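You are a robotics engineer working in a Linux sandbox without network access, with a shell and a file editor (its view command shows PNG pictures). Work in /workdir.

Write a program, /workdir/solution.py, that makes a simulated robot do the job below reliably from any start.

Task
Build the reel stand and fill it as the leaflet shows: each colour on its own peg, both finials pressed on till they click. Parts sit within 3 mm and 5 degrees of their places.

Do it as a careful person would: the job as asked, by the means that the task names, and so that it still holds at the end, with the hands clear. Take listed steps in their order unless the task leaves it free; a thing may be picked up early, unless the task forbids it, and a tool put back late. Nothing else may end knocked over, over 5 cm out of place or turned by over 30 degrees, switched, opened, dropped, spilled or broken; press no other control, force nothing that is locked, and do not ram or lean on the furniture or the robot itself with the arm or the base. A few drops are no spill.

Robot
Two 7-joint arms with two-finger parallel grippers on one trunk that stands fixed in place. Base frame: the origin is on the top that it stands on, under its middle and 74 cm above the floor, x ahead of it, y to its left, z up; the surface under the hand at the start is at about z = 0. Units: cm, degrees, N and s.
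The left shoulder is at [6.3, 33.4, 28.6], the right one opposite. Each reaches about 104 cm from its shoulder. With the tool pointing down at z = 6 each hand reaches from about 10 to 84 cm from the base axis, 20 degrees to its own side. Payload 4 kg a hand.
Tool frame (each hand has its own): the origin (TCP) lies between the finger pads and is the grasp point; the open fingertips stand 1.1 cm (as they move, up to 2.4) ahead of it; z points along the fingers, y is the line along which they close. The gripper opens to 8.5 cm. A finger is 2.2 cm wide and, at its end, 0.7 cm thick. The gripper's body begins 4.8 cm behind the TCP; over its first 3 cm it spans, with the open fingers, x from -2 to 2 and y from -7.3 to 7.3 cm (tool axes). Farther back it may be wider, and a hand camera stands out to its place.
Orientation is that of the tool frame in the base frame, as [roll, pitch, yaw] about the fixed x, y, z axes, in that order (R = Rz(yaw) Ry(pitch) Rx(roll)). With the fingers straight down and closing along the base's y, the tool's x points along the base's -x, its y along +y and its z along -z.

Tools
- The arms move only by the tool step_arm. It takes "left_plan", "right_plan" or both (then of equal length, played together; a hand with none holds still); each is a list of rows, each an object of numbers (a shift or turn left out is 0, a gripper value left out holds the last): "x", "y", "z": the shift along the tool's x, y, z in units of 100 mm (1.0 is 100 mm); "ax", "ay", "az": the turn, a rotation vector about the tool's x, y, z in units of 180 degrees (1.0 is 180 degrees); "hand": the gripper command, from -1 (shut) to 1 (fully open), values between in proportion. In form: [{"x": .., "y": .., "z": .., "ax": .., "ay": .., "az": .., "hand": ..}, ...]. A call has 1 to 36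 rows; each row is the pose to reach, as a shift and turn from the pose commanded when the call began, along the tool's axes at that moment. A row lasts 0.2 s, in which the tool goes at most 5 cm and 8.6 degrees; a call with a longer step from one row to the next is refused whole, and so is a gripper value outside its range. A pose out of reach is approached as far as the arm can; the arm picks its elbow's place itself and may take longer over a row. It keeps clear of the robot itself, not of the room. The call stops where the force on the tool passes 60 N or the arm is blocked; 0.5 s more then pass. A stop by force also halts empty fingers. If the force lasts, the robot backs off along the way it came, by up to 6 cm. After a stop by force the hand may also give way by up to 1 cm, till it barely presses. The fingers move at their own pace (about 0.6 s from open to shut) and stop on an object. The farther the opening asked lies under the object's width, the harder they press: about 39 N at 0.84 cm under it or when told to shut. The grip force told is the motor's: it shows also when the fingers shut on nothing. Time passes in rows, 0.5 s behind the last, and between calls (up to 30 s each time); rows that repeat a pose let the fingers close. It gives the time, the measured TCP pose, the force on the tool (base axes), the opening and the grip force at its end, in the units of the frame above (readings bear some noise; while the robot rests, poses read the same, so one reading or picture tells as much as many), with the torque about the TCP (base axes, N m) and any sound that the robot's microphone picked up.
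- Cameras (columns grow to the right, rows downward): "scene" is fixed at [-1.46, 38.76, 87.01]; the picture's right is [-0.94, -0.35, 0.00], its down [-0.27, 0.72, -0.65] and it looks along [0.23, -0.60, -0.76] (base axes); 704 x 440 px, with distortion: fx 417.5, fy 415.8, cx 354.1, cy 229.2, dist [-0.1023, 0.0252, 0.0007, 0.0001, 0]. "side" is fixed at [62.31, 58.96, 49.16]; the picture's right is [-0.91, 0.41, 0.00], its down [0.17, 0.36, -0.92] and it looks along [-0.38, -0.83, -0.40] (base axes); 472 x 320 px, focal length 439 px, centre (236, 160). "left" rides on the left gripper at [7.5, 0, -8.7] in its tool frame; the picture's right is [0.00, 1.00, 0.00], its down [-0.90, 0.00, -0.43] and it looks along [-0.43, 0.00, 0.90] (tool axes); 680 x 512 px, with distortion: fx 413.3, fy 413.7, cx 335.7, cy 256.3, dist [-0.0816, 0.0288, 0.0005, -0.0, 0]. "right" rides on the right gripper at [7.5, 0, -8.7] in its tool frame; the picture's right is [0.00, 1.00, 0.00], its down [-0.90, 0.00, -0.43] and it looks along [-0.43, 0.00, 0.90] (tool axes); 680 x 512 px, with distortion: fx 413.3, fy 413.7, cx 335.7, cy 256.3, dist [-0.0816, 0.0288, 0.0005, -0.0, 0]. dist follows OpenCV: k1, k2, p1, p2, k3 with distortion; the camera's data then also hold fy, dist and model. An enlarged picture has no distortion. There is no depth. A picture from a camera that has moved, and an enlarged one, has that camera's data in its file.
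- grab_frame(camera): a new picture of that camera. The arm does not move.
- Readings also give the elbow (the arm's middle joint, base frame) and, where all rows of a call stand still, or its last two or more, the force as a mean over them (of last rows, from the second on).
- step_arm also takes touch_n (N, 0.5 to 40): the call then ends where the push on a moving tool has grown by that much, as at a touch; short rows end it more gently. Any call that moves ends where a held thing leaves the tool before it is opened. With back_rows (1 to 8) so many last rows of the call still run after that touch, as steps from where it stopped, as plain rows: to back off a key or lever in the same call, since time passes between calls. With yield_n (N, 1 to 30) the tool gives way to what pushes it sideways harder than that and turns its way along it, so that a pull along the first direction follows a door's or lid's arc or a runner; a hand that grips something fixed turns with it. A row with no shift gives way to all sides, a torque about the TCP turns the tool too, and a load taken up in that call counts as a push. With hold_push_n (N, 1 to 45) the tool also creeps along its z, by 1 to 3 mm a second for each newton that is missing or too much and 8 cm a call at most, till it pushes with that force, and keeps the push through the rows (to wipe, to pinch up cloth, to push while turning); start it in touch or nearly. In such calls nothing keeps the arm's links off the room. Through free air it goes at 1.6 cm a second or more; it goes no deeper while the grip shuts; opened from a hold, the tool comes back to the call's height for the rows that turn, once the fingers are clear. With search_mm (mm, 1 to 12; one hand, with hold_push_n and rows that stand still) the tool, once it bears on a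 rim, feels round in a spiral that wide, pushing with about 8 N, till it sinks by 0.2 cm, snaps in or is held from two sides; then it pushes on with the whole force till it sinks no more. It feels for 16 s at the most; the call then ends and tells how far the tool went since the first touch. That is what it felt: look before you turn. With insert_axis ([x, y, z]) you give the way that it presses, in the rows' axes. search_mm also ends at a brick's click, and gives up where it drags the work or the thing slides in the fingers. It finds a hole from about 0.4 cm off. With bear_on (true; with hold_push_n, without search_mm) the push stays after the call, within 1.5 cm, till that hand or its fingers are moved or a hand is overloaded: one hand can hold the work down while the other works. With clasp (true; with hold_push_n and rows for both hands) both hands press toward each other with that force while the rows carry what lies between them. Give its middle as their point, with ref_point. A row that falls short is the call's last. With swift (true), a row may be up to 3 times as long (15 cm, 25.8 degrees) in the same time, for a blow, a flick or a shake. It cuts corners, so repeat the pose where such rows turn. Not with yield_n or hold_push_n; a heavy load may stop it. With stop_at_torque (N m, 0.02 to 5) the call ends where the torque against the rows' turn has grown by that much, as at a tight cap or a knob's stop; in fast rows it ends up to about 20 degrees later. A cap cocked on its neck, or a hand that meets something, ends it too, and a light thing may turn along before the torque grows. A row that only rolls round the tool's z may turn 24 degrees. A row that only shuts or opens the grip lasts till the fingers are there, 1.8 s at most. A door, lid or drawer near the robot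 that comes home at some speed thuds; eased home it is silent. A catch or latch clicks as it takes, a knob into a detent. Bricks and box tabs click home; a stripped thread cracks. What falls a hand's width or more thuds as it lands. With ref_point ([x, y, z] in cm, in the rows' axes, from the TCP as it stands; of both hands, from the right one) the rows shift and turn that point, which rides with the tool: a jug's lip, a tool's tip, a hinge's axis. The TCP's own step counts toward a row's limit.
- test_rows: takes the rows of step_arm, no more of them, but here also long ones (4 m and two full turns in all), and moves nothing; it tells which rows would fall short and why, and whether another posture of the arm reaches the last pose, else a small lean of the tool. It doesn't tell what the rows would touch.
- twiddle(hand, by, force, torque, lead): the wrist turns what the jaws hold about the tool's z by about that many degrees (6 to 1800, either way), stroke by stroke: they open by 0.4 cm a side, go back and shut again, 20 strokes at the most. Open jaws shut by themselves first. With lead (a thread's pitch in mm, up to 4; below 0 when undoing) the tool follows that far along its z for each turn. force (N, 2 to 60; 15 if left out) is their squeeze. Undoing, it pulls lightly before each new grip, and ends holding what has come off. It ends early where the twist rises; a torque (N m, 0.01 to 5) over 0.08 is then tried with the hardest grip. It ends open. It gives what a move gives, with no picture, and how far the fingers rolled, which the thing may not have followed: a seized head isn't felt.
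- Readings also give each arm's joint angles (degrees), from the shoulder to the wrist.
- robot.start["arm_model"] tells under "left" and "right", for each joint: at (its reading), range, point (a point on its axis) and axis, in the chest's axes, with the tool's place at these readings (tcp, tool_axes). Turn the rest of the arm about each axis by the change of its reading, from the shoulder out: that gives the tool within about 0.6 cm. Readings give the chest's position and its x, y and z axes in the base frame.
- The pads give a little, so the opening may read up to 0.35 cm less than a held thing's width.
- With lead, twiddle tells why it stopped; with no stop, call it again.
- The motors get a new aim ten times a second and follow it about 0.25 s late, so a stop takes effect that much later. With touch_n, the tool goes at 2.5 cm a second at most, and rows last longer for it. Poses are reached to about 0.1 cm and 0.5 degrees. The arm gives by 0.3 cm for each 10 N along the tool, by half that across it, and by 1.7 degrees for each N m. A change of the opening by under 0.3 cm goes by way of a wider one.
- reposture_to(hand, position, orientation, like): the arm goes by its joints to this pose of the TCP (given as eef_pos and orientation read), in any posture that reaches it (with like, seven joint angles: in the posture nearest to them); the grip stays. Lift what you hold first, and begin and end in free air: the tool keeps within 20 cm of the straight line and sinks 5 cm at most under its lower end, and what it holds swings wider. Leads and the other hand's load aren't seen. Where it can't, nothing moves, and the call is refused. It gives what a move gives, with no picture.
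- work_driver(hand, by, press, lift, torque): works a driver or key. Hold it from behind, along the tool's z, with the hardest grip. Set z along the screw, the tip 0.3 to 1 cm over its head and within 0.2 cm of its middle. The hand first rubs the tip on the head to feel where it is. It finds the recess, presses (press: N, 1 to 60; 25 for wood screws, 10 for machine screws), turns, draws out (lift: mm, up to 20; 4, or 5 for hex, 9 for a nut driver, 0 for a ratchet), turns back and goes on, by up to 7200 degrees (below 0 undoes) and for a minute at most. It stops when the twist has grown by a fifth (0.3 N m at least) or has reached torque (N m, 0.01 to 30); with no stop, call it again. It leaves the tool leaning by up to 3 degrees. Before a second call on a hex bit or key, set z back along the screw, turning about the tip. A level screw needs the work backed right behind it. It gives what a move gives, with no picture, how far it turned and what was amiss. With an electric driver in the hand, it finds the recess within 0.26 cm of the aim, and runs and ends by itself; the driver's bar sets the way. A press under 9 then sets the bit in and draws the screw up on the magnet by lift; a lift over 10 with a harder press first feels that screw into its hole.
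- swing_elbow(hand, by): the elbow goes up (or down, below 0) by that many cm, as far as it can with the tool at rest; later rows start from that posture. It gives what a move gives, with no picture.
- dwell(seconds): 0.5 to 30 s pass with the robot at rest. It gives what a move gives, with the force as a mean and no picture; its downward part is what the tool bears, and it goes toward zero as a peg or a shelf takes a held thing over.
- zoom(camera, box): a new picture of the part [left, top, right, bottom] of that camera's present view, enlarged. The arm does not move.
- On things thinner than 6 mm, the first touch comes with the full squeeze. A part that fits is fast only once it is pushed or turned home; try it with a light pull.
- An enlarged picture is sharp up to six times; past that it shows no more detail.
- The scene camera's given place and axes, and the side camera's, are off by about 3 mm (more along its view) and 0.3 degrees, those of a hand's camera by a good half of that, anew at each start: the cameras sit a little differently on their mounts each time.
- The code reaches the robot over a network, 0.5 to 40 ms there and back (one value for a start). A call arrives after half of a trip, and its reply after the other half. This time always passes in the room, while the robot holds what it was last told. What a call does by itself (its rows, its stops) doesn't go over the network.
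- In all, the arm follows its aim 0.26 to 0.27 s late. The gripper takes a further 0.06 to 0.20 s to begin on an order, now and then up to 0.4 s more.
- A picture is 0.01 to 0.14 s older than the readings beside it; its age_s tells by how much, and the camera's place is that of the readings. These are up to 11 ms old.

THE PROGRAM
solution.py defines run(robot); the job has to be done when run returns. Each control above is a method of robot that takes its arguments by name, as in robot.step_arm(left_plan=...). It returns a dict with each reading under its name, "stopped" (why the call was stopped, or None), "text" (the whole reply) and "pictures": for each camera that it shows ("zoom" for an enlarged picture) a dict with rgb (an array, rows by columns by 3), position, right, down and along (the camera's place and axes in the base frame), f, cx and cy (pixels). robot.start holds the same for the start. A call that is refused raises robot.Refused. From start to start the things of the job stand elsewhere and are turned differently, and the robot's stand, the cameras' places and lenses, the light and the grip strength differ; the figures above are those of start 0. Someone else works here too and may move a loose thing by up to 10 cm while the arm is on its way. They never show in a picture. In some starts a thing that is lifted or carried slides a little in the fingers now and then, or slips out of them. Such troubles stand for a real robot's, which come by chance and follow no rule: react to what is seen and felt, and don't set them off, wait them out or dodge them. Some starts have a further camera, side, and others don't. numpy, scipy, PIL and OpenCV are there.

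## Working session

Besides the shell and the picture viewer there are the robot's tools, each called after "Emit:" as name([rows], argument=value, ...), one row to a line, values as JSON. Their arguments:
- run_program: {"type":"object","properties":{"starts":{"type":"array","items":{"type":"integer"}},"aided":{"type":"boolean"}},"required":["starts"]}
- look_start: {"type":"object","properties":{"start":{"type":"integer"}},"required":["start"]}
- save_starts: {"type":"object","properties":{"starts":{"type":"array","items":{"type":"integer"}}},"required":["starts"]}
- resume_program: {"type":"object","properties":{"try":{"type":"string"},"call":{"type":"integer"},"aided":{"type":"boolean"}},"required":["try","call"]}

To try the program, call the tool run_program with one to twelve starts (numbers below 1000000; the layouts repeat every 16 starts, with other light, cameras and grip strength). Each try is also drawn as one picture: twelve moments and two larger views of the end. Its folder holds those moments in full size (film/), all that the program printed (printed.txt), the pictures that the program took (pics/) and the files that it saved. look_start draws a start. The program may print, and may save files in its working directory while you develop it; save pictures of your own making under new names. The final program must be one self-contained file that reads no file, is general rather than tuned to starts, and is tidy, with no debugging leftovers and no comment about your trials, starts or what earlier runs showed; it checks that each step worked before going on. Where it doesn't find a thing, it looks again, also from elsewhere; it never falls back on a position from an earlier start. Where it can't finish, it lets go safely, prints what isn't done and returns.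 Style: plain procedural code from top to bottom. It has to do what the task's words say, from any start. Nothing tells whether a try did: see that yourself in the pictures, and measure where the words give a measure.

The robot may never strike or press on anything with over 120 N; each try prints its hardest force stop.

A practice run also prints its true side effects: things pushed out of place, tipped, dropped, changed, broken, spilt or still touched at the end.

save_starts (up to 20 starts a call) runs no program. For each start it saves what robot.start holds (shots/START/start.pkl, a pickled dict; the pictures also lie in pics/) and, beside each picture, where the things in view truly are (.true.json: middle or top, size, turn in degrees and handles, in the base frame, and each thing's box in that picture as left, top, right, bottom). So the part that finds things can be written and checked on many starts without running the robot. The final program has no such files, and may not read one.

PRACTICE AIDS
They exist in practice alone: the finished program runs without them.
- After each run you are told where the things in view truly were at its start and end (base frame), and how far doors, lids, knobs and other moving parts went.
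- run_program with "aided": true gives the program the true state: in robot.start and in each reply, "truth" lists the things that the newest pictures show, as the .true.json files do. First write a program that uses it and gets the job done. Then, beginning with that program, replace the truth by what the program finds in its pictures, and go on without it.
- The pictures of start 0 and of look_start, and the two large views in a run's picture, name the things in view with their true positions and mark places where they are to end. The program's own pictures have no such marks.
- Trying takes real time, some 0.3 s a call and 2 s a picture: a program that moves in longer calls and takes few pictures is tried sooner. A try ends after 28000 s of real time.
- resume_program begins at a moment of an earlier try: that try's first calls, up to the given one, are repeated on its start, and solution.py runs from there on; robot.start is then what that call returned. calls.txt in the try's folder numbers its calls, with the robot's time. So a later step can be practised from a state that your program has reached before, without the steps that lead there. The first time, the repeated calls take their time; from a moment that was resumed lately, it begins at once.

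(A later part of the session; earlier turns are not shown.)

Emit:
run_program(starts=[3299,3300,3302,3303,3305,3306,3308,3309,3310,3311])

```text
start 3299: the program ran to its end; ended at 2324 s after 1509 calls; force stops 0; side effects: none; picture: runs/024_start3299/film.png
truly, at the start (base frame, cm): reel stand base middle [30.4, -2.6, 0.9], turned -90.0 degrees; stepped cheek middle [35.5, -19.7, 8.4], turned -97.0 degrees; stepped cheek middle [22.6, -27.6, 8.4], turned -81.0 degrees; peg rail middle [30.6, 13.7, 2.2], turned 0.0 degrees; peg rail middle [28.4, 22.3, 2.2], turned 12.0 degrees; peg rail middle [30.2, 36.4, 2.2], turned -170.0 degrees; white thread reel middle [56.9, -28.7, 2.2], turned -17.0 degrees; grey thread reel middle [35.2, -29.4, 2.2], turned -39.0 degrees; brown thread reel middle [6.2, -14.9, 2.2], turned 110.0 degrees; black thread reel middle [57.5, -42.8, 2.2], turned -174.0 degrees; teal thread reel middle [46.2, -54.5, 2.2], turned -10.0 degrees; blue thread reel middle [41.0, -27.8, 2.2], turned -45.0 degrees; purple thread reel middle [16.8, -35.4, 2.2], turned 88.0 degrees; pink thread reel middle [14.9, -16.4, 2.2], turned 109.0 degrees; red thread reel middle [23.4, -39.9, 2.2], turned -92.0 degrees; orange thread reel middle [27.3, -48.7, 2.2], turned 17.0 degrees
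truly, at the end (base frame, cm): reel stand base middle [30.5, -2.5, 0.9], turned -90.0 degrees; stepped cheek middle [30.4, 8.0, 9.4], turned -90.0 degrees; stepped cheek middle [30.5, -13.0, 9.4], turned -90.0 degrees; peg rail middle [34.5, -2.6, 10.8], turned -90.0 degrees; peg rail middle [24.5, -2.6, 5.8], turned 90.0 degrees; peg rail middle [29.5, -2.6, 8.3], turned 90.0 degrees; white thread reel middle [24.5, 4.4, 7.0], turned -122.0 degrees; grey thread reel middle [24.5, -0.2, 7.0], turned -8.0 degrees; brown thread reel middle [24.5, -4.9, 7.0], turned -175.0 degrees; black thread reel middle [24.6, -9.5, 7.0], turned -114.0 degrees; teal thread reel middle [29.5, 4.3, 9.5], turned 20.0 degrees; blue thread reel middle [29.5, -0.3, 9.5], turned -43.0 degrees; purple thread reel middle [29.5, -4.9, 9.5], turned -77.0 degrees; pink thread reel middle [29.5, -9.4, 9.5], turned 35.0 degrees; red thread reel middle [34.5, 4.4, 12.0], turned -31.0 degrees; orange thread reel middle [34.5, -0.2, 12.0], turned -13.0 degrees
A part slipped out of the right hand at the step: bottom rail.
A part slipped out of the left hand at the step: bottom rail.
A part slipped out of the right hand at the step: orange reel.
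A part slipped out of the left hand at the step: white reel.
A part slipped out of the right hand at the step: left finial.
A part slipped out of the left hand at the step: right finial.
The reel stand is built and filled.
real 2461 s, cpu 400 s

start 3300: the program ran to its end; ended at 985 s after 534 calls; force stops 0; side effects: rs blue on the floor; picture: runs/024_start3300/film.png
truly, at the start (base frame, cm): reel stand base middle [24.8, -34.1, 0.9], turned -79.0 degrees; stepped cheek middle [28.3, -52.1, 8.4], turned -95.0 degrees; stepped cheek middle [28.6, -57.1, 8.4], turned -90.0 degrees; peg rail middle [35.9, -15.9, 2.2], turned 3.0 degrees; peg rail middle [54.1, -9.1, 2.2], turned -177.0 degrees; peg rail middle [18.8, 2.1, 2.2], turned -169.0 degrees; white thread reel middle [32.3, -83.2, 2.2], turned 64.0 degrees; grey thread reel middle [47.1, -74.7, 2.2], turned 31.0 degrees; brown thread reel middle [41.7, -45.4, 2.2], turned 94.0 degrees; black thread reel middle [47.8, -58.9, 2.2], turned 142.0 degrees; teal thread reel middle [11.2, -83.4, 2.2], turned -106.0 degrees; blue thread reel middle [1.5, -63.9, 2.2], turned -113.0 degrees; purple thread reel middle [26.1, -73.9, 2.2], turned -149.0 degrees; pink thread reel middle [42.5, -54.0, 2.2], turned 176.0 degrees; red thread reel middle [41.2, -64.9, 2.2], turned -160.0 degrees; orange thread reel middle [29.6, -63.5, 2.2], turned 91.0 degrees
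truly, at the end (base frame, cm): reel stand base middle [24.8, -34.1, 0.9], turned -79.0 degrees; stepped cheek middle [30.3, -45.1, 2.0], turned -96.0 degrees; stepped cheek middle [26.8, -44.5, 9.4], turned 101.0 degrees; peg rail middle [35.9, -15.9, 2.2], turned 3.0 degrees; peg rail middle [54.1, -9.1, 2.2], turned -177.0 degrees; peg rail middle [18.8, 2.1, 2.2], turned -169.0 degrees; white thread reel middle [32.3, -83.2, 2.2], turned 64.0 degrees; grey thread reel middle [47.1, -74.7, 2.2], turned 31.0 degrees; brown thread reel middle [47.7, -51.4, 2.2], turned 95.0 degrees; black thread reel middle [47.8, -58.9, 2.2], turned 142.0 degrees; teal thread reel middle [11.2, -83.4, 2.2], turned -106.0 degrees; blue thread reel middle [-17.5, -34.0, -72.6], turned -175.0 degrees; purple thread reel middle [26.1, -73.9, 2.2], turned -149.0 degrees; pink thread reel middle [42.5, -54.0, 2.2], turned 176.0 degrees; red thread reel middle [41.2, -64.9, 2.2], turned -160.0 degrees; orange thread reel middle [29.6, -63.5, 2.2], turned 91.0 degrees
A part slipped out of the right hand at the step: left cheek.
A part slipped out of the right hand at the step: left cheek.
Not done: right cheek, bottom rail, middle rail, top rail, red reel, orange reel, yellow reel, green reel, teal reel, blue reel, purple reel, pink reel, white reel, grey reel, brown reel, black reel, top bar, left finial, right finial.
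real 1505 s, cpu 371 s

start 3302: the program ran to its end; ended at 2106 s after 1367 calls; force stops 0; side effects: none; picture: runs/024_start3302/film.png
truly, at the start (base frame, cm): reel stand base middle [26.7, -31.1, 0.9], turned 92.0 degrees; stepped cheek middle [32.9, -47.5, 8.4], turned -90.0 degrees; stepped cheek middle [28.3, -52.8, 8.4], turned -100.0 degrees; peg rail middle [25.3, -10.2, 2.2], turned 2.0 degrees; peg rail middle [36.9, -3.7, 2.2], turned 4.0 degrees; peg rail middle [29.1, 4.6, 2.2], turned 10.0 degrees; white thread reel middle [16.8, -60.1, 2.2], turned 94.0 degrees; grey thread reel middle [11.9, -64.7, 2.2], turned -66.0 degrees; brown thread reel middle [48.9, -30.1, 2.2], turned 16.0 degrees; black thread reel middle [56.9, -61.4, 2.2], turned -108.0 degrees; teal thread reel middle [51.4, -62.0, 2.2], turned 16.0 degrees; blue thread reel middle [33.7, -76.3, 2.2], turned -71.0 degrees; purple thread reel middle [32.6, -59.2, 2.2], turned -128.0 degrees; pink thread reel middle [40.9, -60.9, 2.2], turned 101.0 degrees; red thread reel middle [5.1, -65.9, 2.2], turned 66.0 degrees; orange thread reel middle [26.0, -62.7, 2.2], turned 85.0 degrees
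truly, at the end (base frame, cm): reel stand base middle [26.8, -31.1, 0.9], turned 91.0 degrees; stepped cheek middle [26.5, -20.6, 9.4], turned 92.0 degrees; stepped cheek middle [27.1, -41.7, 9.4], turned 91.0 degrees; peg rail middle [22.8, -31.3, 10.8], turned -89.0 degrees; peg rail middle [27.8, -31.2, 8.3], turned 91.0 degrees; peg rail middle [32.9, -31.0, 5.8], turned 91.0 degrees; white thread reel middle [33.1, -37.8, 7.0], turned 44.0 degrees; grey thread reel middle [33.0, -33.3, 7.0], turned -20.0 degrees; brown thread reel middle [32.9, -28.7, 7.0], turned -58.0 degrees; black thread reel middle [32.7, -24.1, 7.0], turned -26.0 degrees; teal thread reel middle [28.0, -38.1, 9.5], turned -133.0 degrees; blue thread reel middle [27.9, -33.5, 9.5], turned -60.0 degrees; purple thread reel middle [27.8, -28.9, 9.5], turned -151.0 degrees; pink thread reel middle [27.7, -24.3, 9.5], turned 174.0 degrees; red thread reel middle [22.9, -38.2, 12.0], turned 171.0 degrees; orange thread reel middle [22.8, -33.6, 12.0], turned 52.0 degrees
A part slipped out of the right hand at the step: left cheek.
A part slipped out of the right hand at the step: right cheek.
A part slipped out of the right hand at the step: green reel.
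A part slipped out of the right hand at the step: blue reel.
A part slipped out of the right hand at the step: pink reel.
A part slipped out of the right hand at the step: left finial.
A part slipped out of the right hand at the step: left finial.
The reel stand is built and filled.
real 2230 s, cpu 325 s

start 3303: the program ran to its end; ended at 3067 s after 1832 calls; force stops 0; side effects: none; picture: runs/024_start3303/film.png
truly, at the start (base frame, cm): reel stand base middle [25.6, -34.3, 0.9], turned -99.0 degrees; stepped cheek middle [30.0, -52.0, 8.4], turned -93.0 degrees; stepped cheek middle [31.4, -57.3, 8.4], turned -85.0 degrees; peg rail middle [32.4, -15.2, 2.2], turned 1.0 degrees; peg rail middle [30.9, -8.6, 2.2], turned 1.0 degrees; peg rail middle [49.0, -0.9, 2.2], turned 170.0 degrees; white thread reel middle [13.2, -61.9, 2.2], turned 128.0 degrees; grey thread reel middle [26.3, -67.8, 2.2], turned 48.0 degrees; brown thread reel middle [39.8, -77.6, 2.2], turned 127.0 degrees; black thread reel middle [45.3, -79.6, 2.2], turned 178.0 degrees; teal thread reel middle [6.8, -48.7, 2.2], turned -179.0 degrees; blue thread reel middle [33.8, -84.9, 2.2], turned 148.0 degrees; purple thread reel middle [26.7, -73.8, 2.2], turned 52.0 degrees; pink thread reel middle [10.3, -78.8, 2.2], turned 66.0 degrees; red thread reel middle [38.3, -64.6, 2.2], turned -2.0 degrees; orange thread reel middle [42.4, -71.1, 2.2], turned 86.0 degrees
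truly, at the end (base frame, cm): reel stand base middle [25.6, -34.2, 0.9], turned -99.0 degrees; stepped cheek middle [27.3, -23.8, 9.4], turned 81.0 degrees; stepped cheek middle [23.9, -44.6, 9.4], turned 81.0 degrees; peg rail middle [21.7, -33.6, 10.8], turned 81.0 degrees; peg rail middle [26.5, -34.3, 8.3], turned 81.0 degrees; peg rail middle [31.6, -35.1, 5.8], turned 81.0 degrees; white thread reel middle [30.6, -42.0, 7.0], turned 179.0 degrees; grey thread reel middle [31.3, -37.4, 7.0], turned 131.0 degrees; brown thread reel middle [32.0, -32.9, 7.0], turned -175.0 degrees; black thread reel middle [32.8, -28.3, 7.0], turned -103.0 degrees; teal thread reel middle [25.3, -41.0, 9.5], turned -113.0 degrees; blue thread reel middle [26.1, -36.5, 9.5], turned -38.0 degrees; purple thread reel middle [26.8, -32.0, 9.5], turned -97.0 degrees; pink thread reel middle [27.6, -27.5, 9.5], turned 33.0 degrees; red thread reel middle [20.6, -40.4, 12.0], turned 6.0 degrees; orange thread reel middle [21.3, -35.8, 12.0], turned -162.0 degrees
A part slipped out of the right hand at the step: right cheek.
A part slipped out of the right hand at the step: bottom rail.
A part slipped out of the right hand at the step: orange reel.
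A part slipped out of the right hand at the step: yellow reel.
A part slipped out of the right hand at the step: purple reel.
A part slipped out of the right hand at the step: pink reel.
A part slipped out of the right hand at the step: brown reel.
A part slipped out of the right hand at the step: black reel.
A part slipped out of the right hand at the step: black reel.
A part slipped out of the right hand at the step: top bar.
A part slipped out of the right hand at the step: right finial.
The reel stand is built and filled.
real 3766 s, cpu 1122 s

start 3305: the program ran to its end; ended at 3126 s after 1896 calls; force stops 0; side effects: none; picture: runs/024_start3305/film.png
truly, at the start (base frame, cm): reel stand base middle [28.9, 1.2, 0.9], turned -3.0 degrees; stepped cheek middle [32.8, -11.9, 8.4], turned -87.0 degrees; stepped cheek middle [29.2, -16.3, 8.4], turned -93.0 degrees; peg rail middle [22.7, 20.4, 2.2], turned 175.0 degrees; peg rail middle [31.8, 29.6, 2.2], turned -4.0 degrees; peg rail middle [28.5, 38.1, 2.2], turned -170.0 degrees; white thread reel middle [24.3, -27.1, 2.2], turned 44.0 degrees; grey thread reel middle [18.6, -31.5, 2.2], turned 121.0 degrees; brown thread reel middle [35.6, -33.8, 2.2], turned -88.0 degrees; black thread reel middle [58.6, -19.7, 2.2], turned 129.0 degrees; teal thread reel middle [44.4, -22.8, 2.2], turned 37.0 degrees; blue thread reel middle [38.9, -27.5, 2.2], turned 21.0 degrees; purple thread reel middle [48.0, -12.6, 2.2], turned -139.0 degrees; pink thread reel middle [52.7, -19.2, 2.2], turned -53.0 degrees; red thread reel middle [15.9, -41.3, 2.2], turned 128.0 degrees; orange thread reel middle [35.1, -40.1, 2.2], turned 179.0 degrees
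truly, at the end (base frame, cm): reel stand base middle [28.9, 1.3, 0.9], turned -3.0 degrees; stepped cheek middle [39.4, 0.8, 9.4], turned -3.0 degrees; stepped cheek middle [18.4, 1.8, 9.4], turned -3.0 degrees; peg rail middle [28.9, 0.3, 8.3], turned 177.0 degrees; peg rail middle [28.6, -4.7, 5.8], turned 178.0 degrees; peg rail middle [29.1, 5.3, 10.8], turned -3.0 degrees; white thread reel middle [21.8, -4.4, 7.0], turned 57.0 degrees; grey thread reel middle [26.3, -4.6, 7.0], turned 57.0 degrees; brown thread reel middle [30.9, -4.8, 7.0], turned -27.0 degrees; black thread reel middle [35.5, -5.0, 7.0], turned -116.0 degrees; teal thread reel middle [22.0, 0.6, 9.5], turned 68.0 degrees; blue thread reel middle [26.6, 0.4, 9.5], turned -39.0 degrees; purple thread reel middle [31.2, 0.3, 9.5], turned -113.0 degrees; pink thread reel middle [35.8, 0.1, 9.5], turned 80.0 degrees; red thread reel middle [22.2, 5.6, 12.0], turned 110.0 degrees; orange thread reel middle [26.8, 5.4, 12.0], turned -93.0 degrees
A part slipped out of the right hand at the step: left cheek.
A part slipped out of the right hand at the step: right cheek.
A part slipped out of the left hand at the step: bottom rail.
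A part slipped out of the left hand at the step: middle rail.
A part slipped out of the right hand at the step: green reel.
A part slipped out of the left hand at the step: grey reel.
A part slipped out of the left hand at the step: brown reel.
A part slipped out of the left hand at the step: top bar.
A part slipped out of the left hand at the step: left finial.
A part slipped out of the left hand at the step: left finial.
Not done: right finial.
real 3245 s, cpu 683 s

start 3306: the program ran to its end; ended at 1853 s after 1207 calls; force stops 0; side effects: none; picture: runs/024_start3306/film.png
truly, at the start (base frame, cm): reel stand base middle [34.9, 17.1, 0.9], turned -85.0 degrees; stepped cheek middle [26.3, -0.9, 8.4], turned -104.0 degrees; stepped cheek middle [27.5, -10.8, 8.4], turned -115.0 degrees; peg rail middle [36.1, 34.1, 2.2], turned -2.0 degrees; peg rail middle [39.2, 56.0, 2.2], turned 5.0 degrees; peg rail middle [22.2, 42.7, 2.2], turned -169.0 degrees; white thread reel middle [10.0, -22.3, 2.2], turned 65.0 degrees; grey thread reel middle [6.5, -12.8, 2.2], turned -135.0 degrees; brown thread reel middle [38.8, -27.0, 2.2], turned -7.0 degrees; black thread reel middle [43.0, -16.7, 2.2], turned -117.0 degrees; teal thread reel middle [44.5, -32.5, 2.2], turned -6.0 degrees; blue thread reel middle [52.6, -16.7, 2.2], turned -94.0 degrees; purple thread reel middle [33.8, -25.3, 2.2], turned 178.0 degrees; pink thread reel middle [6.5, 10.3, 2.2], turned 127.0 degrees; red thread reel middle [18.9, 10.1, 2.2], turned -25.0 degrees; orange thread reel middle [65.5, -18.8, 2.2], turned -70.0 degrees
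truly, at the end (base frame, cm): reel stand base middle [34.9, 17.1, 0.9], turned -85.0 degrees; stepped cheek middle [34.0, 27.6, 9.4], turned -85.0 degrees; stepped cheek middle [35.8, 6.7, 9.4], turned -85.0 degrees; peg rail middle [38.9, 17.5, 10.8], turned -85.0 degrees; peg rail middle [28.9, 16.7, 5.8], turned -85.0 degrees; peg rail middle [33.9, 17.1, 8.3], turned 95.0 degrees; white thread reel middle [28.3, 23.6, 7.0], turned -122.0 degrees; grey thread reel middle [28.7, 19.0, 7.0], turned -71.0 degrees; brown thread reel middle [29.1, 14.4, 7.0], turned -60.0 degrees; black thread reel middle [29.5, 9.8, 7.0], turned -97.0 degrees; teal thread reel middle [33.4, 24.0, 9.5], turned 104.0 degrees; blue thread reel middle [33.8, 19.4, 9.5], turned 3.0 degrees; purple thread reel middle [34.1, 14.8, 9.5], turned -133.0 degrees; pink thread reel middle [34.5, 10.3, 9.5], turned 27.0 degrees; red thread reel middle [38.4, 24.3, 12.0], turned -95.0 degrees; orange thread reel middle [38.8, 19.7, 12.0], turned 54.0 degrees
A part slipped out of the left hand at the step: white reel.
A part slipped out of the left hand at the step: white reel.
A part slipped out of the right hand at the step: top bar.
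The reel stand is built and filled.
real 1968 s, cpu 337 s

start 3308: the program ran to its end; ended at 2963 s after 2055 calls; force stops 0; side effects: none; picture: runs/024_start3308/film.png
truly, at the start (base frame, cm): reel stand base middle [24.9, 10.9, 0.9], turned -86.0 degrees; stepped cheek middle [27.2, -6.0, 8.4], turned -89.0 degrees; stepped cheek middle [28.0, -11.0, 8.4], turned -82.0 degrees; peg rail middle [24.2, 29.1, 2.2], turned 2.0 degrees; peg rail middle [23.8, 37.4, 2.2], turned -1.0 degrees; peg rail middle [26.4, 45.3, 2.2], turned 167.0 degrees; white thread reel middle [10.3, -6.0, 2.2], turned -114.0 degrees; grey thread reel middle [28.5, -23.0, 2.2], turned 94.0 degrees; brown thread reel middle [21.7, -36.5, 2.2], turned -2.0 degrees; black thread reel middle [5.3, 10.9, 2.2], turned 155.0 degrees; teal thread reel middle [28.0, -28.1, 2.2], turned -27.0 degrees; blue thread reel middle [44.3, -12.4, 2.2], turned -110.0 degrees; purple thread reel middle [35.9, -32.3, 2.2], turned -2.0 degrees; pink thread reel middle [34.4, -17.3, 2.2], turned 158.0 degrees; red thread reel middle [24.9, -17.2, 2.2], turned -166.0 degrees; orange thread reel middle [0.2, -22.2, 2.2], turned -52.0 degrees
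truly, at the end (base frame, cm): reel stand base middle [18.7, 2.5, 0.9], turned -60.0 degrees; stepped cheek middle [13.5, 11.6, 9.4], turned -60.0 degrees; stepped cheek middle [24.0, -6.6, 9.4], turned -60.0 degrees; peg rail middle [22.3, 4.5, 10.8], turned -60.0 degrees; peg rail middle [18.0, 2.0, 8.3], turned -60.0 degrees; peg rail middle [13.6, -0.4, 5.8], turned 120.0 degrees; white thread reel middle [10.3, 5.6, 7.0], turned -54.0 degrees; grey thread reel middle [12.6, 1.6, 7.0], turned -115.0 degrees; brown thread reel middle [14.9, -2.4, 7.0], turned -167.0 degrees; black thread reel middle [17.1, -6.4, 7.0], turned 36.0 degrees; teal thread reel middle [14.5, 8.0, 9.5], turned 66.0 degrees; blue thread reel middle [16.8, 4.0, 9.5], turned -67.0 degrees; purple thread reel middle [19.1, 0.0, 9.5], turned 137.0 degrees; pink thread reel middle [21.4, -3.9, 9.5], turned 110.0 degrees; red thread reel middle [18.9, 10.5, 12.0], turned -40.0 degrees; orange thread reel middle [21.1, 6.5, 12.0], turned -171.0 degrees
A part slipped out of the left hand at the step: bottom rail.
A part slipped out of the right hand at the step: top bar.
The reel stand is built and filled.
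real 3733 s, cpu 681 s

start 3309: the program ran to its end; ended at 2662 s after 1658 calls; force stops 0; side effects: none; picture: runs/024_start3309/film.png
truly, at the start (base frame, cm): reel stand base middle [21.3, 6.3, 0.9], turned -6.0 degrees; stepped cheek middle [33.7, -9.0, 8.4], turned -102.0 degrees; stepped cheek middle [31.0, -15.5, 8.4], turned -87.0 degrees; peg rail middle [25.2, 23.9, 2.2], turned -3.0 degrees; peg rail middle [31.0, 29.9, 2.2], turned -1.0 degrees; peg rail middle [28.7, 42.1, 2.2], turned -21.0 degrees; white thread reel middle [33.0, -28.7, 2.2], turned -60.0 degrees; grey thread reel middle [7.6, -14.4, 2.2], turned -38.0 degrees; brown thread reel middle [63.1, -21.0, 2.2], turned 43.0 degrees; black thread reel middle [22.4, -44.9, 2.2], turned -40.0 degrees; teal thread reel middle [41.6, -36.3, 2.2], turned -35.0 degrees; blue thread reel middle [24.5, -29.5, 2.2], turned 39.0 degrees; purple thread reel middle [53.3, -28.9, 2.2], turned 54.0 degrees; pink thread reel middle [51.7, -36.0, 2.2], turned -85.0 degrees; red thread reel middle [49.0, -17.1, 2.2], turned 41.0 degrees; orange thread reel middle [17.9, -29.6, 2.2], turned 29.0 degrees
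truly, at the end (base frame, cm): reel stand base middle [21.3, 6.3, 0.9], turned -6.0 degrees; stepped cheek middle [10.9, 7.5, 9.4], turned 174.0 degrees; stepped cheek middle [31.8, 5.2, 9.4], turned 174.0 degrees; peg rail middle [21.0, 2.3, 10.8], turned 174.0 degrees; peg rail middle [21.4, 7.3, 8.3], turned -6.0 degrees; peg rail middle [22.0, 12.3, 5.8], turned -6.0 degrees; white thread reel middle [28.9, 11.5, 7.0], turned -176.0 degrees; grey thread reel middle [24.4, 12.0, 7.0], turned -14.0 degrees; brown thread reel middle [19.7, 12.5, 7.0], turned 171.0 degrees; black thread reel middle [15.2, 13.0, 7.0], turned -17.0 degrees; teal thread reel middle [28.2, 6.5, 9.5], turned -56.0 degrees; blue thread reel middle [23.7, 7.0, 9.5], turned -44.0 degrees; purple thread reel middle [19.1, 7.6, 9.5], turned -28.0 degrees; pink thread reel middle [14.5, 8.1, 9.5], turned 44.0 degrees; red thread reel middle [27.8, 1.7, 12.0], turned 35.0 degrees; orange thread reel middle [23.2, 2.1, 12.0], turned -8.0 degrees
A part slipped out of the right hand at the step: left cheek.
A part slipped out of the left hand at the step: top rail.
A part slipped out of the left hand at the step: yellow reel.
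A part slipped out of the left hand at the step: teal reel.
A part slipped out of the left hand at the step: blue reel.
A part slipped out of the right hand at the step: white reel.
A part slipped out of the right hand at the step: left finial.
A part slipped out of the left hand at the step: left finial.
Not done: right finial.
real 2791 s, cpu 466 s

start 3310: the program ran to its end; ended at 2670 s after 1599 calls; force stops 0; side effects: none; picture: runs/024_start3310/film.png
truly, at the start (base frame, cm): reel stand base middle [22.8, 6.6, 0.9], turned -164.0 degrees; stepped cheek middle [19.3, -11.5, 8.4], turned -86.0 degrees; stepped cheek middle [30.5, -16.7, 8.4], turned -90.0 degrees; peg rail middle [34.9, 25.3, 2.2], turned 0.0 degrees; peg rail middle [27.7, 32.2, 2.2], turned 0.0 degrees; peg rail middle [30.9, 44.7, 2.2], turned -164.0 degrees; white thread reel middle [26.7, -27.2, 2.2], turned 125.0 degrees; grey thread reel middle [55.3, -33.2, 2.2], turned -81.0 degrees; brown thread reel middle [35.5, -10.3, 2.2], turned 29.0 degrees; teal thread reel middle [46.2, -48.3, 2.2], turned -40.0 degrees; blue thread reel middle [47.1, -22.2, 2.2], turned -35.0 degrees; purple thread reel middle [24.5, -44.4, 2.2], turned -68.0 degrees; pink thread reel middle [16.9, -45.5, 2.2], turned -144.0 degrees; red thread reel middle [43.1, -34.3, 2.2], turned -57.0 degrees; orange thread reel middle [42.4, -27.9, 2.2], turned -7.0 degrees; yellow thread reel middle [15.1, -24.5, 2.2], turned 159.0 degrees
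truly, at the end (base frame, cm): reel stand base middle [22.8, 6.6, 0.9], turned -164.0 degrees; stepped cheek middle [12.8, 3.7, 9.4], turned -164.0 degrees; stepped cheek middle [32.9, 9.5, 9.4], turned -164.0 degrees; peg rail middle [21.3, 12.4, 5.8], turned 16.0 degrees; peg rail middle [22.6, 7.6, 8.3], turned 16.0 degrees; peg rail middle [24.0, 2.7, 10.8], turned -164.0 degrees; white thread reel middle [27.8, 14.3, 7.0], turned -160.0 degrees; grey thread reel middle [23.5, 13.0, 7.0], turned -5.0 degrees; brown thread reel middle [19.1, 11.7, 7.0], turned -2.0 degrees; black thread reel middle [14.7, 10.4, 7.0], turned 75.0 degrees; teal thread reel middle [29.2, 9.5, 9.5], turned -115.0 degrees; blue thread reel middle [24.9, 8.2, 9.5], turned -18.0 degrees; purple thread reel middle [20.4, 7.0, 9.5], turned -11.0 degrees; pink thread reel middle [16.0, 5.7, 9.5], turned -84.0 degrees; red thread reel middle [30.6, 4.6, 12.0], turned -41.0 degrees; orange thread reel middle [26.2, 3.3, 12.0], turned 101.0 degrees
A part slipped out of the right hand at the step: middle rail.
A part slipped out of the left hand at the step: orange reel.
A part slipped out of the left hand at the step: green reel.
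A part slipped out of the left hand at the step: purple reel.
A part slipped out of the right hand at the step: brown reel.
A part slipped out of the left hand at the step: top bar.
The reel stand is built and filled.
real 3269 s, cpu 894 s

start 3311: the program ran to its end; ended at 2755 s after 1739 calls; force stops 0; side effects: none; picture: runs/024_start3311/film.png
truly, at the start (base frame, cm): reel stand base middle [23.9, 14.8, 0.9], turned 168.0 degrees; stepped cheek middle [28.9, -1.1, 8.4], turned -87.0 degrees; stepped cheek middle [23.5, -5.9, 8.4], turned -87.0 degrees; peg rail middle [33.6, 32.9, 2.2], turned -176.0 degrees; peg rail middle [38.4, 40.9, 2.2], turned -4.0 degrees; peg rail middle [29.7, 52.2, 2.2], turned 7.0 degrees; white thread reel middle [20.4, -18.5, 2.2], turned -145.0 degrees; grey thread reel middle [26.7, -26.4, 2.2], turned 31.0 degrees; brown thread reel middle [33.5, -33.3, 2.2], turned -166.0 degrees; black thread reel middle [50.2, -2.7, 2.2], turned -175.0 degrees; teal thread reel middle [49.3, 7.1, 2.2], turned -16.0 degrees; blue thread reel middle [10.7, -6.0, 2.2], turned -58.0 degrees; purple thread reel middle [35.6, -8.6, 2.2], turned 150.0 degrees; pink thread reel middle [37.0, -18.6, 2.2], turned -142.0 degrees; red thread reel middle [63.0, -12.1, 2.2], turned -7.0 degrees; orange thread reel middle [43.6, -31.1, 2.2], turned 101.0 degrees
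truly, at the end (base frame, cm): reel stand base middle [23.9, 14.8, 0.9], turned 168.0 degrees; stepped cheek middle [13.6, 16.9, 9.4], turned 168.0 degrees; stepped cheek middle [34.2, 12.7, 9.4], turned 169.0 degrees; peg rail middle [25.2, 20.7, 5.8], turned -11.0 degrees; peg rail middle [24.2, 15.7, 8.3], turned -11.0 degrees; peg rail middle [23.1, 10.8, 10.8], turned -11.0 degrees; white thread reel middle [32.0, 19.3, 7.0], turned -159.0 degrees; grey thread reel middle [27.4, 20.2, 7.0], turned -40.0 degrees; brown thread reel middle [23.0, 21.1, 7.0], turned 169.0 degrees; black thread reel middle [18.5, 22.0, 7.0], turned -170.0 degrees; teal thread reel middle [31.0, 14.2, 9.5], turned -73.0 degrees; blue thread reel middle [26.4, 15.1, 9.5], turned -40.0 degrees; purple thread reel middle [21.9, 16.1, 9.5], turned 139.0 degrees; pink thread reel middle [17.5, 17.1, 9.5], turned 31.0 degrees; red thread reel middle [29.9, 9.4, 12.0], turned -64.0 degrees; orange thread reel middle [25.3, 10.3, 12.0], turned 165.0 degrees
A part slipped out of the right hand at the step: left cheek.
A part slipped out of the right hand at the step: right cheek.
A part slipped out of the right hand at the step: pink reel.
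A part slipped out of the right hand at the step: top bar.
A part slipped out of the left hand at the step: right finial.
The reel stand is built and filled.
real 2941 s, cpu 572 s
```

```bash
cd /workdir; cp dev/sol_023.py solution.py; cd dev; cat st.py tr.py vw.py hv2.py t70.py t74.py; python3 st.py 024_start3300 024_start3305 024_start3309 024_start3308 | cut -c1-2500
```

```text
"""st.py run... [-a]: one line per STEP (only eventful ones unless -a)"""
import sys,re
ALL='-a' in sys.argv
for run in [a for a in sys.argv[1:] if a[0]!='-']:
    n=0; cur=''; odd=False; out=[]
    def flush():
        if cur and (odd or ALL): out.append(cur)
    for l in open('/workdir/runs/%s/trace.txt'%run):
        m=re.match(r'(\d+) ',l)
        if m: n=int(m.group(1))
        w=l.split(); add=''
        if l.startswith('   # STEP'):
            flush()
            m=re.match(r"   # STEP (\w+) (\w+) (\w+) \('\w+', (\d+)\) (.*)",l); cur='%d %s %s %s%s'%(n,m.group(1),m.group(2)[:3],m.group(3)[0],m.group(4)); odd=m.group(1)=='shift'
            if odd:
                v=[[float(x) for x in g.split()] for g in re.findall(r'\[([^\]]*)\]',m.group(5))]; cur+=' (%.0f,%.0f,%.1f|%.1f,%.1f,%.1f)>(%.0f,%.0f|%.0f)'%(*v[0],*v[1],*v[2][:2],v[3][2])
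            cur+=':'
        elif l.startswith('   # left'):
            odd|=' <' in cur and ' fin ' not in cur; cur+=' <%s %s%s>'%(w[2],w[3],' click' if w[4]=='True' else '')
        elif l.startswith('   # seated'):
            m=re.search(r'\] (-?[\d.]+) \[.*\] ([\d.]+) (\d+)',l); cur+=' S%s/%s/%s'%m.groups(); odd|=float(m.group(1))>0.3 or float(m.group(2))<0.6
        elif 'no way' in l: add=' noway'
        elif 'REFUSED' in l: add=' REFUSED@%d'%n
        elif 'left the tool' in l: add=' SLIP@%d'%n
        elif l.startswith('   # DROP'): add=' DROP@%d'%n
        elif l.startswith('   # SKIP'): add=' SKIP@%d'%n
        elif l.startswith('   # home'): add=' home'+w[-1]
        elif l.startswith('   # nudge'): add=' nudge@%d'%n
        elif 'feel_for' in l: add=' feel'
        elif 'stopped' in l and 'as much as was asked' not in l: add=' STOP@%d'%n
        elif 'take/glide' in l and 'as was asked' in l: add=' taketouch@%d'%n
        elif l.startswith('   # load'):
            v=[float(x) for x in re.search(r'\[(.*)\]',l).group(1).split()]; d=sum(x*x for x in v[:3])**.5; a=sum(x*x for x in v[3:])**.5
            if d>.12 or a>1.5 or float(w[-3])<.55: add=' L%s>%s(%.2f,%.0f)@%d'%(w[-5],w[-3],d,a,n)
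        elif l.startswith('   # stand') and float(w[-2])<0.6 and ' st0' not in cur[-18:]: add=' st%s/%s@%d'%(w[-2],w[-1],n)
        elif l.startswith('   # found') and ':' in cur and w[2]!='leaflet': cur+=' f:%s%s'%(w[2][:3],w[-1])
        elif l.startswith('   # doubtful') and w[2]!='leaflet': cur+=' ?%s%s'%(w[2][:3],w[-2]); odd|=float(w[-2])<0.5
        elif 'look_over/look' in l and 'grab' in l: add=' o'
        if 'heard' in l and 'snap' not in l: add+=' '+re.search(r'heard: (\w+)',l).group(1)
        if add: cur+=add; odd=True
    flush(); print('==',run); print('\n'.join(re.sub(r'( noway){2,}',lambda m:' noway*%d'%(len(m.group(0))//6),o)[:500] for o in out))
"""tr.py run [from [to]] [-c] [-j] : compact trace"""
import sys,re,glob
a=[x for x in sys.argv[1:] if not x.startswith('-')]; only='-c' in sys.argv; J='-j' in sys.argv
lo=int(a[1]) if len(a)>1 else 0; hi=int(a[2]) if len(a)>2 else 1e9; n=0
for l in open('/workdir/runs/%s/trace.txt'%a[0]):
    l=l.rstrip()
    m=re.match(r'(\d+) ',l)
    if m: n=int(m.group(1))
    if not lo<=n<=hi: continue
    k=re.match(r'(.*) (J\[[^\]]*\]) (.*?) ?(\[[\'"].*)?$',l+' ')
    extra=''
    if k:
        extra=(k.group(4) or k.group(3)).strip()
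        extra=re.sub(r'stopped in row \d+ \(\w+ hand\): ','STOP ',extra)
        extra=re.sub(r'; the commanded pose (now lies.*?tool got|is now the measured one)','',extra).replace('STOP the force on the tool changed by as much as was asked','TOUCH')
        extra=re.sub(r"'hardest press[^']*', 'stops so far: \d+'",'',extra).replace('[]','')
        l=k.group(1)+(' '+k.group(2) if J else '')+' '+extra
    if m and ('grab_frame' in l or 'look/call' in l) and not extra: continue
    if m and only and extra in('','["TOUCH"]') and 'REFUSED' not in l: continue
    l=l.replace('/follow','').replace('/call','').replace('do_step/','').replace(', ',' '); l=re.sub(r' +',' ',l).replace('[ ','[').replace(' ]',']')
    print((l if m else '%d'%n+l)[:300])
"""vw.py run x y half n...: crops about a table point with the believed parts drawn"""
from sv import *
import sys
core.VERBOSE=False
def crops(run,c,half,ns,size=420,marks=True):
    L,S=read(run),states(run); ims=[]; keys=sorted(k for k in S if not k[1])
    for n in ns:
        n=min((k[0] for k in keys),key=lambda k:abs(k-n)); v,_=restore(L,S,n)
        nxt=[k for k in sorted(S) if k>(n,'')]
        if nxt: THINGS[:]=pickle.loads(S[nxt[0]])[0]
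        p=project(v,np.array([c]))[0]; r=half*413/np.linalg.norm(v['camera'][:3,3]-c); s=size/2/r
        M=np.array([[s,0,size/2-s*p[0]],[0,s,size/2-s*p[1]]]); im=cv2.warpAffine(v['rgb'],M,(size,size),flags=cv2.INTER_CUBIC)
        for t in THINGS[2:] if marks else []:
            if t['state']=='loose':
                e=shown_edges(v,t['kind'],t['pose'],bodies([t]))
                if len(e):
                    for u in to_pixels(v,edge_points(e,inverse(v['camera'])@t['pose'])[0])@M[:,:2].T+M[:,2]: cv2.circle(im,tuple(np.round(u).astype(int).tolist()),0,(0,255,255),-1)
        cv2.putText(im,'%s %d'%(run[-4:],n),(4,16),0,.55,(255,255,0),2); ims.append(im)
    return ims
if __name__=='__main__':
    a=sys.argv[1:]; save('/workdir/view/p.png',montage(crops(a[0],[float(a[1]),float(a[2]),2.],float(a[3]),map(int,a[4:])),3))
"""hv2.py run n...: whole pictures with the believed load"""
from vw import *
def whole(run,ns,sc=.62):
    L,S=read(run),states(run); ims=[]; keys=sorted(k[0] for k in S if not k[1])
    for n in ns:
        n=min(keys,key=lambda k:abs(k-n)); v,_=restore(L,S,n); th=ARMS[v['hand']]['holds']
        im=draw(v,[(th['kind'],v['tool']@th['in_hand'])] if th else [(t['kind'],t['pose']) for t in THINGS[2:] if t['state']=='loose'],2); im=cv2.resize(im,None,fx=sc/2,fy=sc/2,interpolation=cv2.INTER_AREA)
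        cv2.putText(im,'%s %d'%(run[-4:],n),(4,16),0,.55,(255,255,0),2); ims.append(im)
    return ims
if __name__=='__main__': save('/workdir/view/p.png',montage(whole(sys.argv[1],map(int,sys.argv[2:])),3))
from vw import *
def replay(run,ns,near):
    L,S=read(run),states(run)
    views=[restore(L,S,n)[0] for n in ns]; v,loc=restore(L,S,ns[-1])
    see_stand(min(views, key=lambda view: gap_between(view["camera"], stand_pose())))
    t0=time.time(); see_things(views,THINGS[2:],np.array(near)); print('%.0f s'%(time.time()-t0)); return views,loc
if __name__=='__main__':
    core.VERBOSE=True
    views,loc=replay('022_start3211',(451,468,482),[30,25,3])
    for t in things_of('rail'): print(t['state'],t['pose'][:3,3],t['pose'][2,:3],t['failed'])
    th=[t for t in things_of('rail') if not upright(t['pose'])][0]
    for rest in RESTS['rail']: print(len(free_spots(th,rest,th['pose'][:3,3],50)),free_spots(th,rest,th['pose'][:3,3],50)[:,:2,3].tolist()[:10])
    print([(t['kind'],t['pose'][:2,3].round().tolist()) for t in THINGS],WORLD['walls'][0][1],[w[1] for w in WORLD['walls']+WORLD['bounds']])
    goal=stand_pose()@loc['step']['seat']; print(plan_stopover(th,goal))
from t70 import *
core.VERBOSE=True
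def solve(th,goal):
    for i in range(4):
        if upright(th['pose']): break
        t0=time.time(); spot,plan=plan_stopover(th,goal)
        if plan is None: print('NONE',[t['kind'] for t in neighbours(th)]); break
        print('  %.0fs'%(time.time()-t0),plan['key'],'m%.1f'%plan['merit'],plan['grasp'][:3,3],spot[:3,3],spot[2,:3]); th['pose']=spot
if __name__=='__main__':
  for run,ns,near in (('022_start3208',(1191,1199,1205),[38,6,3]),('022_start3211',(451,468,482),[30,25,3]),('022_start3201',(885,892,899),[43,-40,3])):
    S=states(run); K=[n for n,t in sorted(S) if not t and n<=ns[-1]]
    views,loc=replay(run,K[-3:],near); goal=stand_pose()@loc['step']['seat']
    for th in things_of(loc['step']['kind'],'loose'): solve(th,goal)
== 024_start3300
 o o o o o o o o
100 left che r5: DROP@114 o o o ?che0.18 f:che0.71 f:che0.64
142 shift che r76 (27,-44,2.8|1.0,-0.0,-0.0)>(10,-59|0):
172 shift che r85 (9,-59,0.9|1.0,0.0,0.0)>(12,-59|1): ?che0.69 DROP@190 thud o o o ?ree0.12 ?ree0.02 f:che0.72 f:ree0.87 o o o o o o o o o o o o o o o st0.00/0@388 o o o st0.00/0@411 ?che0.69 f:che0.65
411 shift che r76 (2,-66,0.9|1.0,0.0,0.0)>(6,-66|0):
441 shift che r85 (6,-66,0.9|1.0,0.0,0.0)>(15,-66|1): ?che0.69
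470 shift ree r0 (42,-45,0.0|0.0,0.0,1.0)>(48,-51|1): ?che0.70 ?bar0.70
== 024_start3305
 o o o o o o o o o
119 left che r0: ?fin0.70 f:fin0.51 DROP@141 o o o ?che0.23 ?ree0.20 f:che0.80 f:che0.67 f:ree0.79
202 shift che l98 (23,-19,0.8|0.9,0.0,0.3)>(26,-19|1):
229 shift che l37 (33,-12,2.5|1.0,0.0,0.1)>(51,-36|1): L0.49>0.66(0.69,4)@251
299 right che r0: DROP@326 o o o ?ree0.12 ?ree0.13 ?ree0.13 ?ree0.10 f:che0.72 f:ree0.86 f:ree0.84 f:ree0.83 f:ree0.81
365 shift che l85 (49,-20,0.9|1.0,0.0,0.0)>(37,-20|1):
432 bottom rai l2: DROP@451 thud o o o f:rai0.88
477 shift rai l0 (35,12,2.0|-0.0,0.0,1.0)>(38,27|1):
541 middle rai l2: ?rai0.18 f:rai0.66
554 middle rai l0: DROP@566 thud o o o f:rai0.89
792 green ree r8: DROP@809 thud o o o f:ree0.70
853 shift ree r22 (18,-15,1.4|-1.0,0.0,0.0)>(39,-18|1):
1105 grey ree l2: DROP@1122 o o o f:ree0.83
1211 brown ree l1: DROP@1232 o o o f:ree0.71
1278 shift ree l25 (31,-13,1.4|-1.0,0.0,0.0)>(31,-16|1):
1380 top bar l0: DROP@1395 o o o f:bar0.87
1456 left fin l0: DROP@1473 o o o o o o o o o o o o o o o st0.00/0@1680 o o o
1713 left fin l1: DROP@1734 thud o o o f:fin0.79
1783 left fin l0: <0.11 0.11 click> S0.19/0.96/74 o o o o o o f:fin0.61
== 024_start3309
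 o o o o o o o o o
88 left che r0: DROP@111 o o o ?ree0.25 ?fin0.68 f:che0.76 f:ree0.81 f:fin0.76
148 shift che l91 (35,8,2.0|1.0,0.1,0.2)>(50,8|1):
329 top rai l2: DROP@343 o o o f:rai0.79
367 shift rai l65 (25,17,1.8|0.0,1.0,0.0)>(37,-19|1):
508 yellow ree l0: DROP@524 thud o o o f:ree0.67
572 shift ree l18 (50,16,1.4|-1.0,0.0,0.0)>(50,10|1):
675 teal ree l3: DROP@699 thud o o o f:ree0.85
796 blue ree l0: DROP@822 thud o o o f:ree0.84
1001 white ree r1: DROP@1021 thud o o o o o o o o o st0.00/0@1171 f:ree0.66
1171 shift ree l18 (41,-36,1.4|-1.0,0.0,0.0)>(35,-30|1):
1411 shift fin r0 (47,-4,0.3|-0.5,-0.2,0.9)>(47,-4|1): ?fin0.66 f:fin0.70
1428 left fin r0: DROP@1444 o o o f:fin0.76
1505 left fin l0: DROP@1522 thud o o o f:fin0.85
1547 shift fin l86 (37,-6,0.9|-1.0,0.0,0.1)>(40,-6|1): noway*2
1547 shift fin l89 (37,-6,0.9|-1.0,0.0,0.1)>(40,-6|1): noway*2
1547 shift fin l25 (37,-6,0.9|-1.0,0.0,0.1)>(36,-10|0): L0.69>0.75(0.07,2)@1575
1582 shift fin l18 (36,-10,0.9|-1.0,0.0,0.1)>(39,-10|1): L0.67>0.85(0.05,5)@1606
1613 left fin l0: L0.76>0.80(0.05,4)@1644 <-0.01 -0.01 click> S-0.05/0.88/58
== 024_start3308
 o o o o o o o o o
99 left che r1: L0.56>0.72(0.29,3)@135 <-0.68 0.08> S0.02/0.93/214
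173 bottom rai r1: ?rai0.08 f:rai0.64
190 bottom rai l2: DROP@217 thud o o o f:rai0.78
255 shift rai l42 (34,44,2.2|-0.0,0.9,-0.4)>(37,49|0):
293 shift rai r55 (37,49,1.8|0.0,1.0,0.0)>(37,46|1):
957 top bar r0: DROP@975 o o o f:bar0.84
1012 shift bar l78 (34,14,7.9|-0.6,0.6,0.5)>(40,0|0):
1043 shift bar l2 (40,0,12.0|-1.0,0.0,0.0)>(40,0|1):
1084 top bar l0: <3.07 3.11> <3.09 3.13> <3.09 3.09> feel L0.15>0.67(0.11,7)@1142 <0.45 3.10> st0.52/229@1147
1185 top bar l1: L0.25>0.66(0.11,4)@1211 <1.74 3.45> st0.57/413@1216 L0.25>0.69(0.06,5)@1225 <2.07 4.14> st0.55/253@1234 <3.46 4.01> st0.57/219@1248 <3.37 3.94> <3.31 3.88> st0.54/192@1276 <3.30 3.91>
1297 top bar l3: L0.14>0.71(0.57,1)@1323 <3.84 4.00> L0.31>0.69(0.27,1)@1332 <3.86 4.04> L0.67>0.79(0.17,0)@1342 L0.19>0.69(0.03,5)@1351 <2.09 4.13> st0.46/343@1360 L0.20>0.59(0.27,5)@1365 <2.09 4.13> st0.40/336@1374 L0.15>0.63(0.06,5)@1379 <2.20 4.11> st0.58/305@1384 L0.11>0.57(0.05,5)@1393 <2.06 4.21> o o o st0.26/873@1421 f:bar0.84
1421 shift bar l0 (32,11,17.4|0.1,0.0,1.0)>(32,-7|1):
1485 top bar l3: L0.52>0.67(0.58,1)@1504 st0.20/977@1504 L0.38>0.72(0.15,2)@1513 <2.92 3.62> L0.65>0.71(0.19,2)@1518 L0.31>0.71(0.17,1)@1522 L0.31>0.60(0.26,1)@1527 <0.81 1.09> L0.61>0.66(0.13,1)@1530 <0.41 0.89> L0.45>0.69(0.47,6)@1535 L0.56>0.69(0.65,5)@1539 L0.22>0.70(0.70,1)@1544 <3.13 3.69> L0.48>0.67(0.21,1)@1549 L0.59>0.72(0.58,3)@1553 L0.21>0.73(0.06,5)@1558 <1.83 3.88> L0.66>0.72(0.11,2)@1567 L0.23>0.70(0.11,6)@1572 <1.55 3.93> st0.53/432@1577 L0.62>0.71(0.13,2)@1581 L0.19>0.70(0.12,6)@
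1616 top bar l1: L0.48>0.72(0.03,2)@1642 <3.37 4.10> L0.63>0.70(0.52,1)@1647 L0.18>0.72(0.05,4)@1656 <2.03 3.79> L0.22>0.70(0.06,4)@1670 <1.97 3.80> st0.59/173@1679 L0.22>0.68(0.92,5)@1684 <1.83 3.88> L0.51>0.66(0.99,1)@1698 <3.26 3.72> st0.17/742@1707 L0.29>0.67(0.07,5)@1712 <1.86 3.76> ?bar0.71 f:bar0.57
1744 top bar l3: L0.39>0.68(0.56,3)@1763 st0.23/1037@1763 L0.58>0.75(0.48,3)@1767 L0.53>0.71(0.26,2)@1772 <2.90 3.66> L0.13>0.62(0.52,2)@1777 st0.39/310@1777 o L0.08>0.47(0.55,1)@1797 st0.25/392@1797 o L0.44>0.44(0.00,0)@1807 st0.25/367@1807 o L0.38>0.44(0.37,0)@1823 st0.25/370@1823 o L0.37>0.48(0.49,1)@1838 L0.29>0.48(0.23,1)@1842 L0.17>0.48(0.71,3)@1847 <2.43 3.38> o o o f:bar0.83
1873 shift bar l2 (26,4,10.0|-0.7,0.0,0.7)>(38,4|1):
1972 right fin l3: L0.74>0.89(0.08,2)@2006 <0.88 0.88> feel L0.88>0.92(0.02,3)@2010 <-0.14 -0.14 click> S-0.26/0.97/60 o o o
```

```bash
cd /workdir/dev; python3 tr.py 024_start3308 975 1235 -c | cut -c1-220; python3 hv2.py 024_start3308 1012 1109 1116 1125 1142 1147
```

```text
975 # DROP bar [33.23 9.22 23.54]
979 # way 1 3.21
986 # way 1 5.39
998 # way 1 6.00
1006 # way 1 6.00
1012 # stand [0.01 -0.02 -0.13] -0.12 [0.01 0. 0.01 0.02] 0.83 917
1012 # found bar [34.34 13.57 7.92] [-0.61 0.64 0.46] 0.84
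1012 # lettering 0.91
1012 # STEP shift bar left ('left' 78) [34.34 13.57 7.92] [-0.61 0.64 0.46] [40.34 0.47 12.] [-1. 0. 0.]
1012 # way 1 5.67
1028 # gripped bar 1.00 53
1029 # way 1 3.12
1036 # load [0.01 -0. -0. 0.05 -0.02 0.09] 0.67 True 0.79 52 0
1043 # STEP shift bar left ('left' 2) [40.31 0.5 12.] [-1. 0. 0.] [40.31 0.5 0.] [0. 0. 1.]
1043 # way 1 3.96
1062 # gripped bar 0.92 75
1063 # way 1 3.21
1067 # way 1 2.77
1077 # load [-0. -0. 0.01 -0.01 -0.01 -0.01] 0.70 True 0.73 79 0
1084 # STEP top bar left ('left' 0) [40.3 0.72] None
1084 # way 1 4.63
1094 # gripped bar 0.74 53
1095 # way 1 3.88
1101 # load [-0. -0. -0. -0. 0. -0.] 0.76 False 0.76 116 0
1101 # stand [-0.01 -0.01 0.07] 0.00 [0.02 0.01 0.02 0.03] 0.88 170
1105 # load [-0. -0. -0. -0. 0. -0.] 0.78 False 0.78 116 0
1105 # stand [-0.01 -0.08 0.03] 0.05 [0.01 0.01 0.01 0.07] 0.92 104
1110 # load [-0. -0. -0. -0. 0. -0.] 0.73 False 0.73 116 0
1110 # left 3.07 3.11 False
1111 # way 1 5.91
1115 # load [0.05 -0. -0.04 -0.05 0.6 -0.02] 0.68 True 0.74 116 0
1115 # stand [0.03 0.09 0.02] -0.04 [0.01 0.01 0.02 0.03] 0.88 169
1119 # load [-0.03 -0. -0.02 0.13 -0.42 -0.06] 0.73 True 0.78 116 0
1119 # stand [0. -0.06 -0.] -0.08 [0.01 0.01 0.01 0.06] 0.89 97
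1124 # load [0. 0. 0. 0. 0. 0.] 0.76 False 0.76 115 0
1124 # left 3.09 3.13 False
1125 # way 1 5.90
1129 # load [0.03 0. 0.02 -0.04 0.43 0.02] 0.70 True 0.73 115 0
1129 # stand [-0.02 0.03 -0.02] 0.08 [0.01 0.01 0.02 0.03] 0.88 167
1133 # load [-0.03 -0. -0.01 0.08 -0.41 -0.04] 0.73 True 0.78 116 0
1133 # stand [0.02 -0.07 0.01] -0.07 [0.01 0.01 0.01 0.06] 0.93 100
1138 # load [0. 0. -0. 0. -0. 0.] 0.74 False 0.74 115 0
1138 # left 3.09 3.09 False
1139 t1728 feel_for_hole l p[32.99 6.13 18.99] F[-4.2 -2.3 6.7] w1.81 g33 ['the left tool went since the first touch: [0.11 -0.04 -0.43]']
1142 # load [0.11 0.01 -0.02 0.11 -6.66 0.06] 0.15 True 0.67 115 0
1142 # left 0.45 3.10 False
1143 # way 1 5.91
1147 # load [-0. -0. -0. -0. -0. -0.] 0.74 False 0.74 112 0
1147 # stand [0.09 0.17 0.15] 0.54 [0.01 0.01 0.02 0.04] 0.52 229
1147 # carrier [0.01 0.03] 0.08 0.67 54
1151 # load [-0. 0. -0. -0. 0. -0.] 0.68 False 0.68 112 0
1151 # stand [-0.15 0.04 0.03] -0.33 [0.01 0.01 0.02 0.07] 0.46 182
1152 # way 1 5.91
1156 # load [-0. -0. -0. -0. -0. -0.] 0.72 False 0.72 112 0
1156 # stand [-0.07 0.29 -0.14] 0.28 [0.01 0.01 0.02 0.04] 0.52 233
1156 # carrier [0. 0.01] -0.00 0.84 55
1160 # load [-0. 0. -0. -0. 0. -0.] 0.70 False 0.70 112 0
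1160 # stand [-0.01 0.01 -0.02] 0.11 [0.01 0.01 0.01 0.05] 0.48 171
1161 # way 1 5.91
1165 # load [-0. -0. -0. -0. 0. -0.] 0.70 False 0.70 112 0
1165 # stand [-0.06 0.02 -0.1] 0.33 [0.01 0.01 0.02 0.04] 0.58 236
1165 # carrier [0.01 0.03] 0.15 0.97 58
1169 # load [0. 0. -0.02 -0.13 0.07 -0.01] 0.67 True 0.71 112 0
1169 # stand [-0. -0.06 0.01] -0.06 [0.01 0.01 0.01 0.05] 0.49 168
1170 # way 1 2.97
1178 # load [-0.01 -0. 0.03 -0.12 -0.09 0.05] 0.72 True 0.76 112 0
1185 # STEP top bar left ('left' 1) [32.93 -7.93] None
1185 # way 1 4.71
1195 # gripped bar 1.00 35
1196 # way 1 3.08
1202 # load [0.01 0. -0.04 -0.07 0. -0.12] 0.60 True 0.71 89 0
1202 # stand [-0.06 0.04 -0.07] -1.02 [0.01 0.01 0.02 0.03] 0.61 305
1206 # load [-0. 0. -0.01 -0.06 0.12 0.02] 0.64 True 0.69 89 0
1206 # stand [-0.08 -0.05 0.02] 0.04 [0. 0.01 0.02 0.04] 0.65 322
1206 # carrier [-0.03 0.02] 0.13 0.78 50
1211 # load [0.06 -0. -0.09 0.08 -4.23 -0.01] 0.25 True 0.66 89 0
1211 # left 1.74 3.45 False
1212 # way 1 5.81
1216 # load [-0. 0. 0. 0. -0. 0.] 0.60 False 0.60 71 0
1216 # stand [-0.09 -0.2 -0.07] -0.38 [0. 0.01 0.02 0.03] 0.57 413
1216 # carrier [0. -0.03] -0.12 0.66 70
1220 # load [0. -0. -0.02 -0.05 -0.48 0.03] 0.58 True 0.62 71 0
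1220 # stand [-0.09 -0.08 0.03] -0.03 [0. 0.01 0.01 0.04] 0.55 361
1220 # stand [0.26 -0.11 0.2] 0.61 [0. 0.01 0.02 0.03] 0.51 356
1220 # carrier [-0.03 -0.02] 0.10 0.63 49
1225 # load [-0.06 0. 0.02 -0.07 4.92 -0.11] 0.25 True 0.69 71 0
1225 # left 2.07 4.14 False
1226 # way 1 5.74
1230 # load [-0. 0. -0. 0. 0. 0.] 0.65 False 0.65 87 0
1230 # stand [0.11 -0.03 0.14] -0.34 [0.01 0.01 0.02 0.03] 0.60 291
1230 # carrier [-0.01 -0.02] 0.23 0.68 76
1234 # load [-0. 0. -0. 0. 0. 0.] 0.66 False 0.66 87 0
1234 # stand [-0.04 -0.02 0.02] -0.07 [0.01 0.01 0.02 0.04] 0.55 253
1234 # carrier [0.03 0.03] -0.13 0.63 55
```

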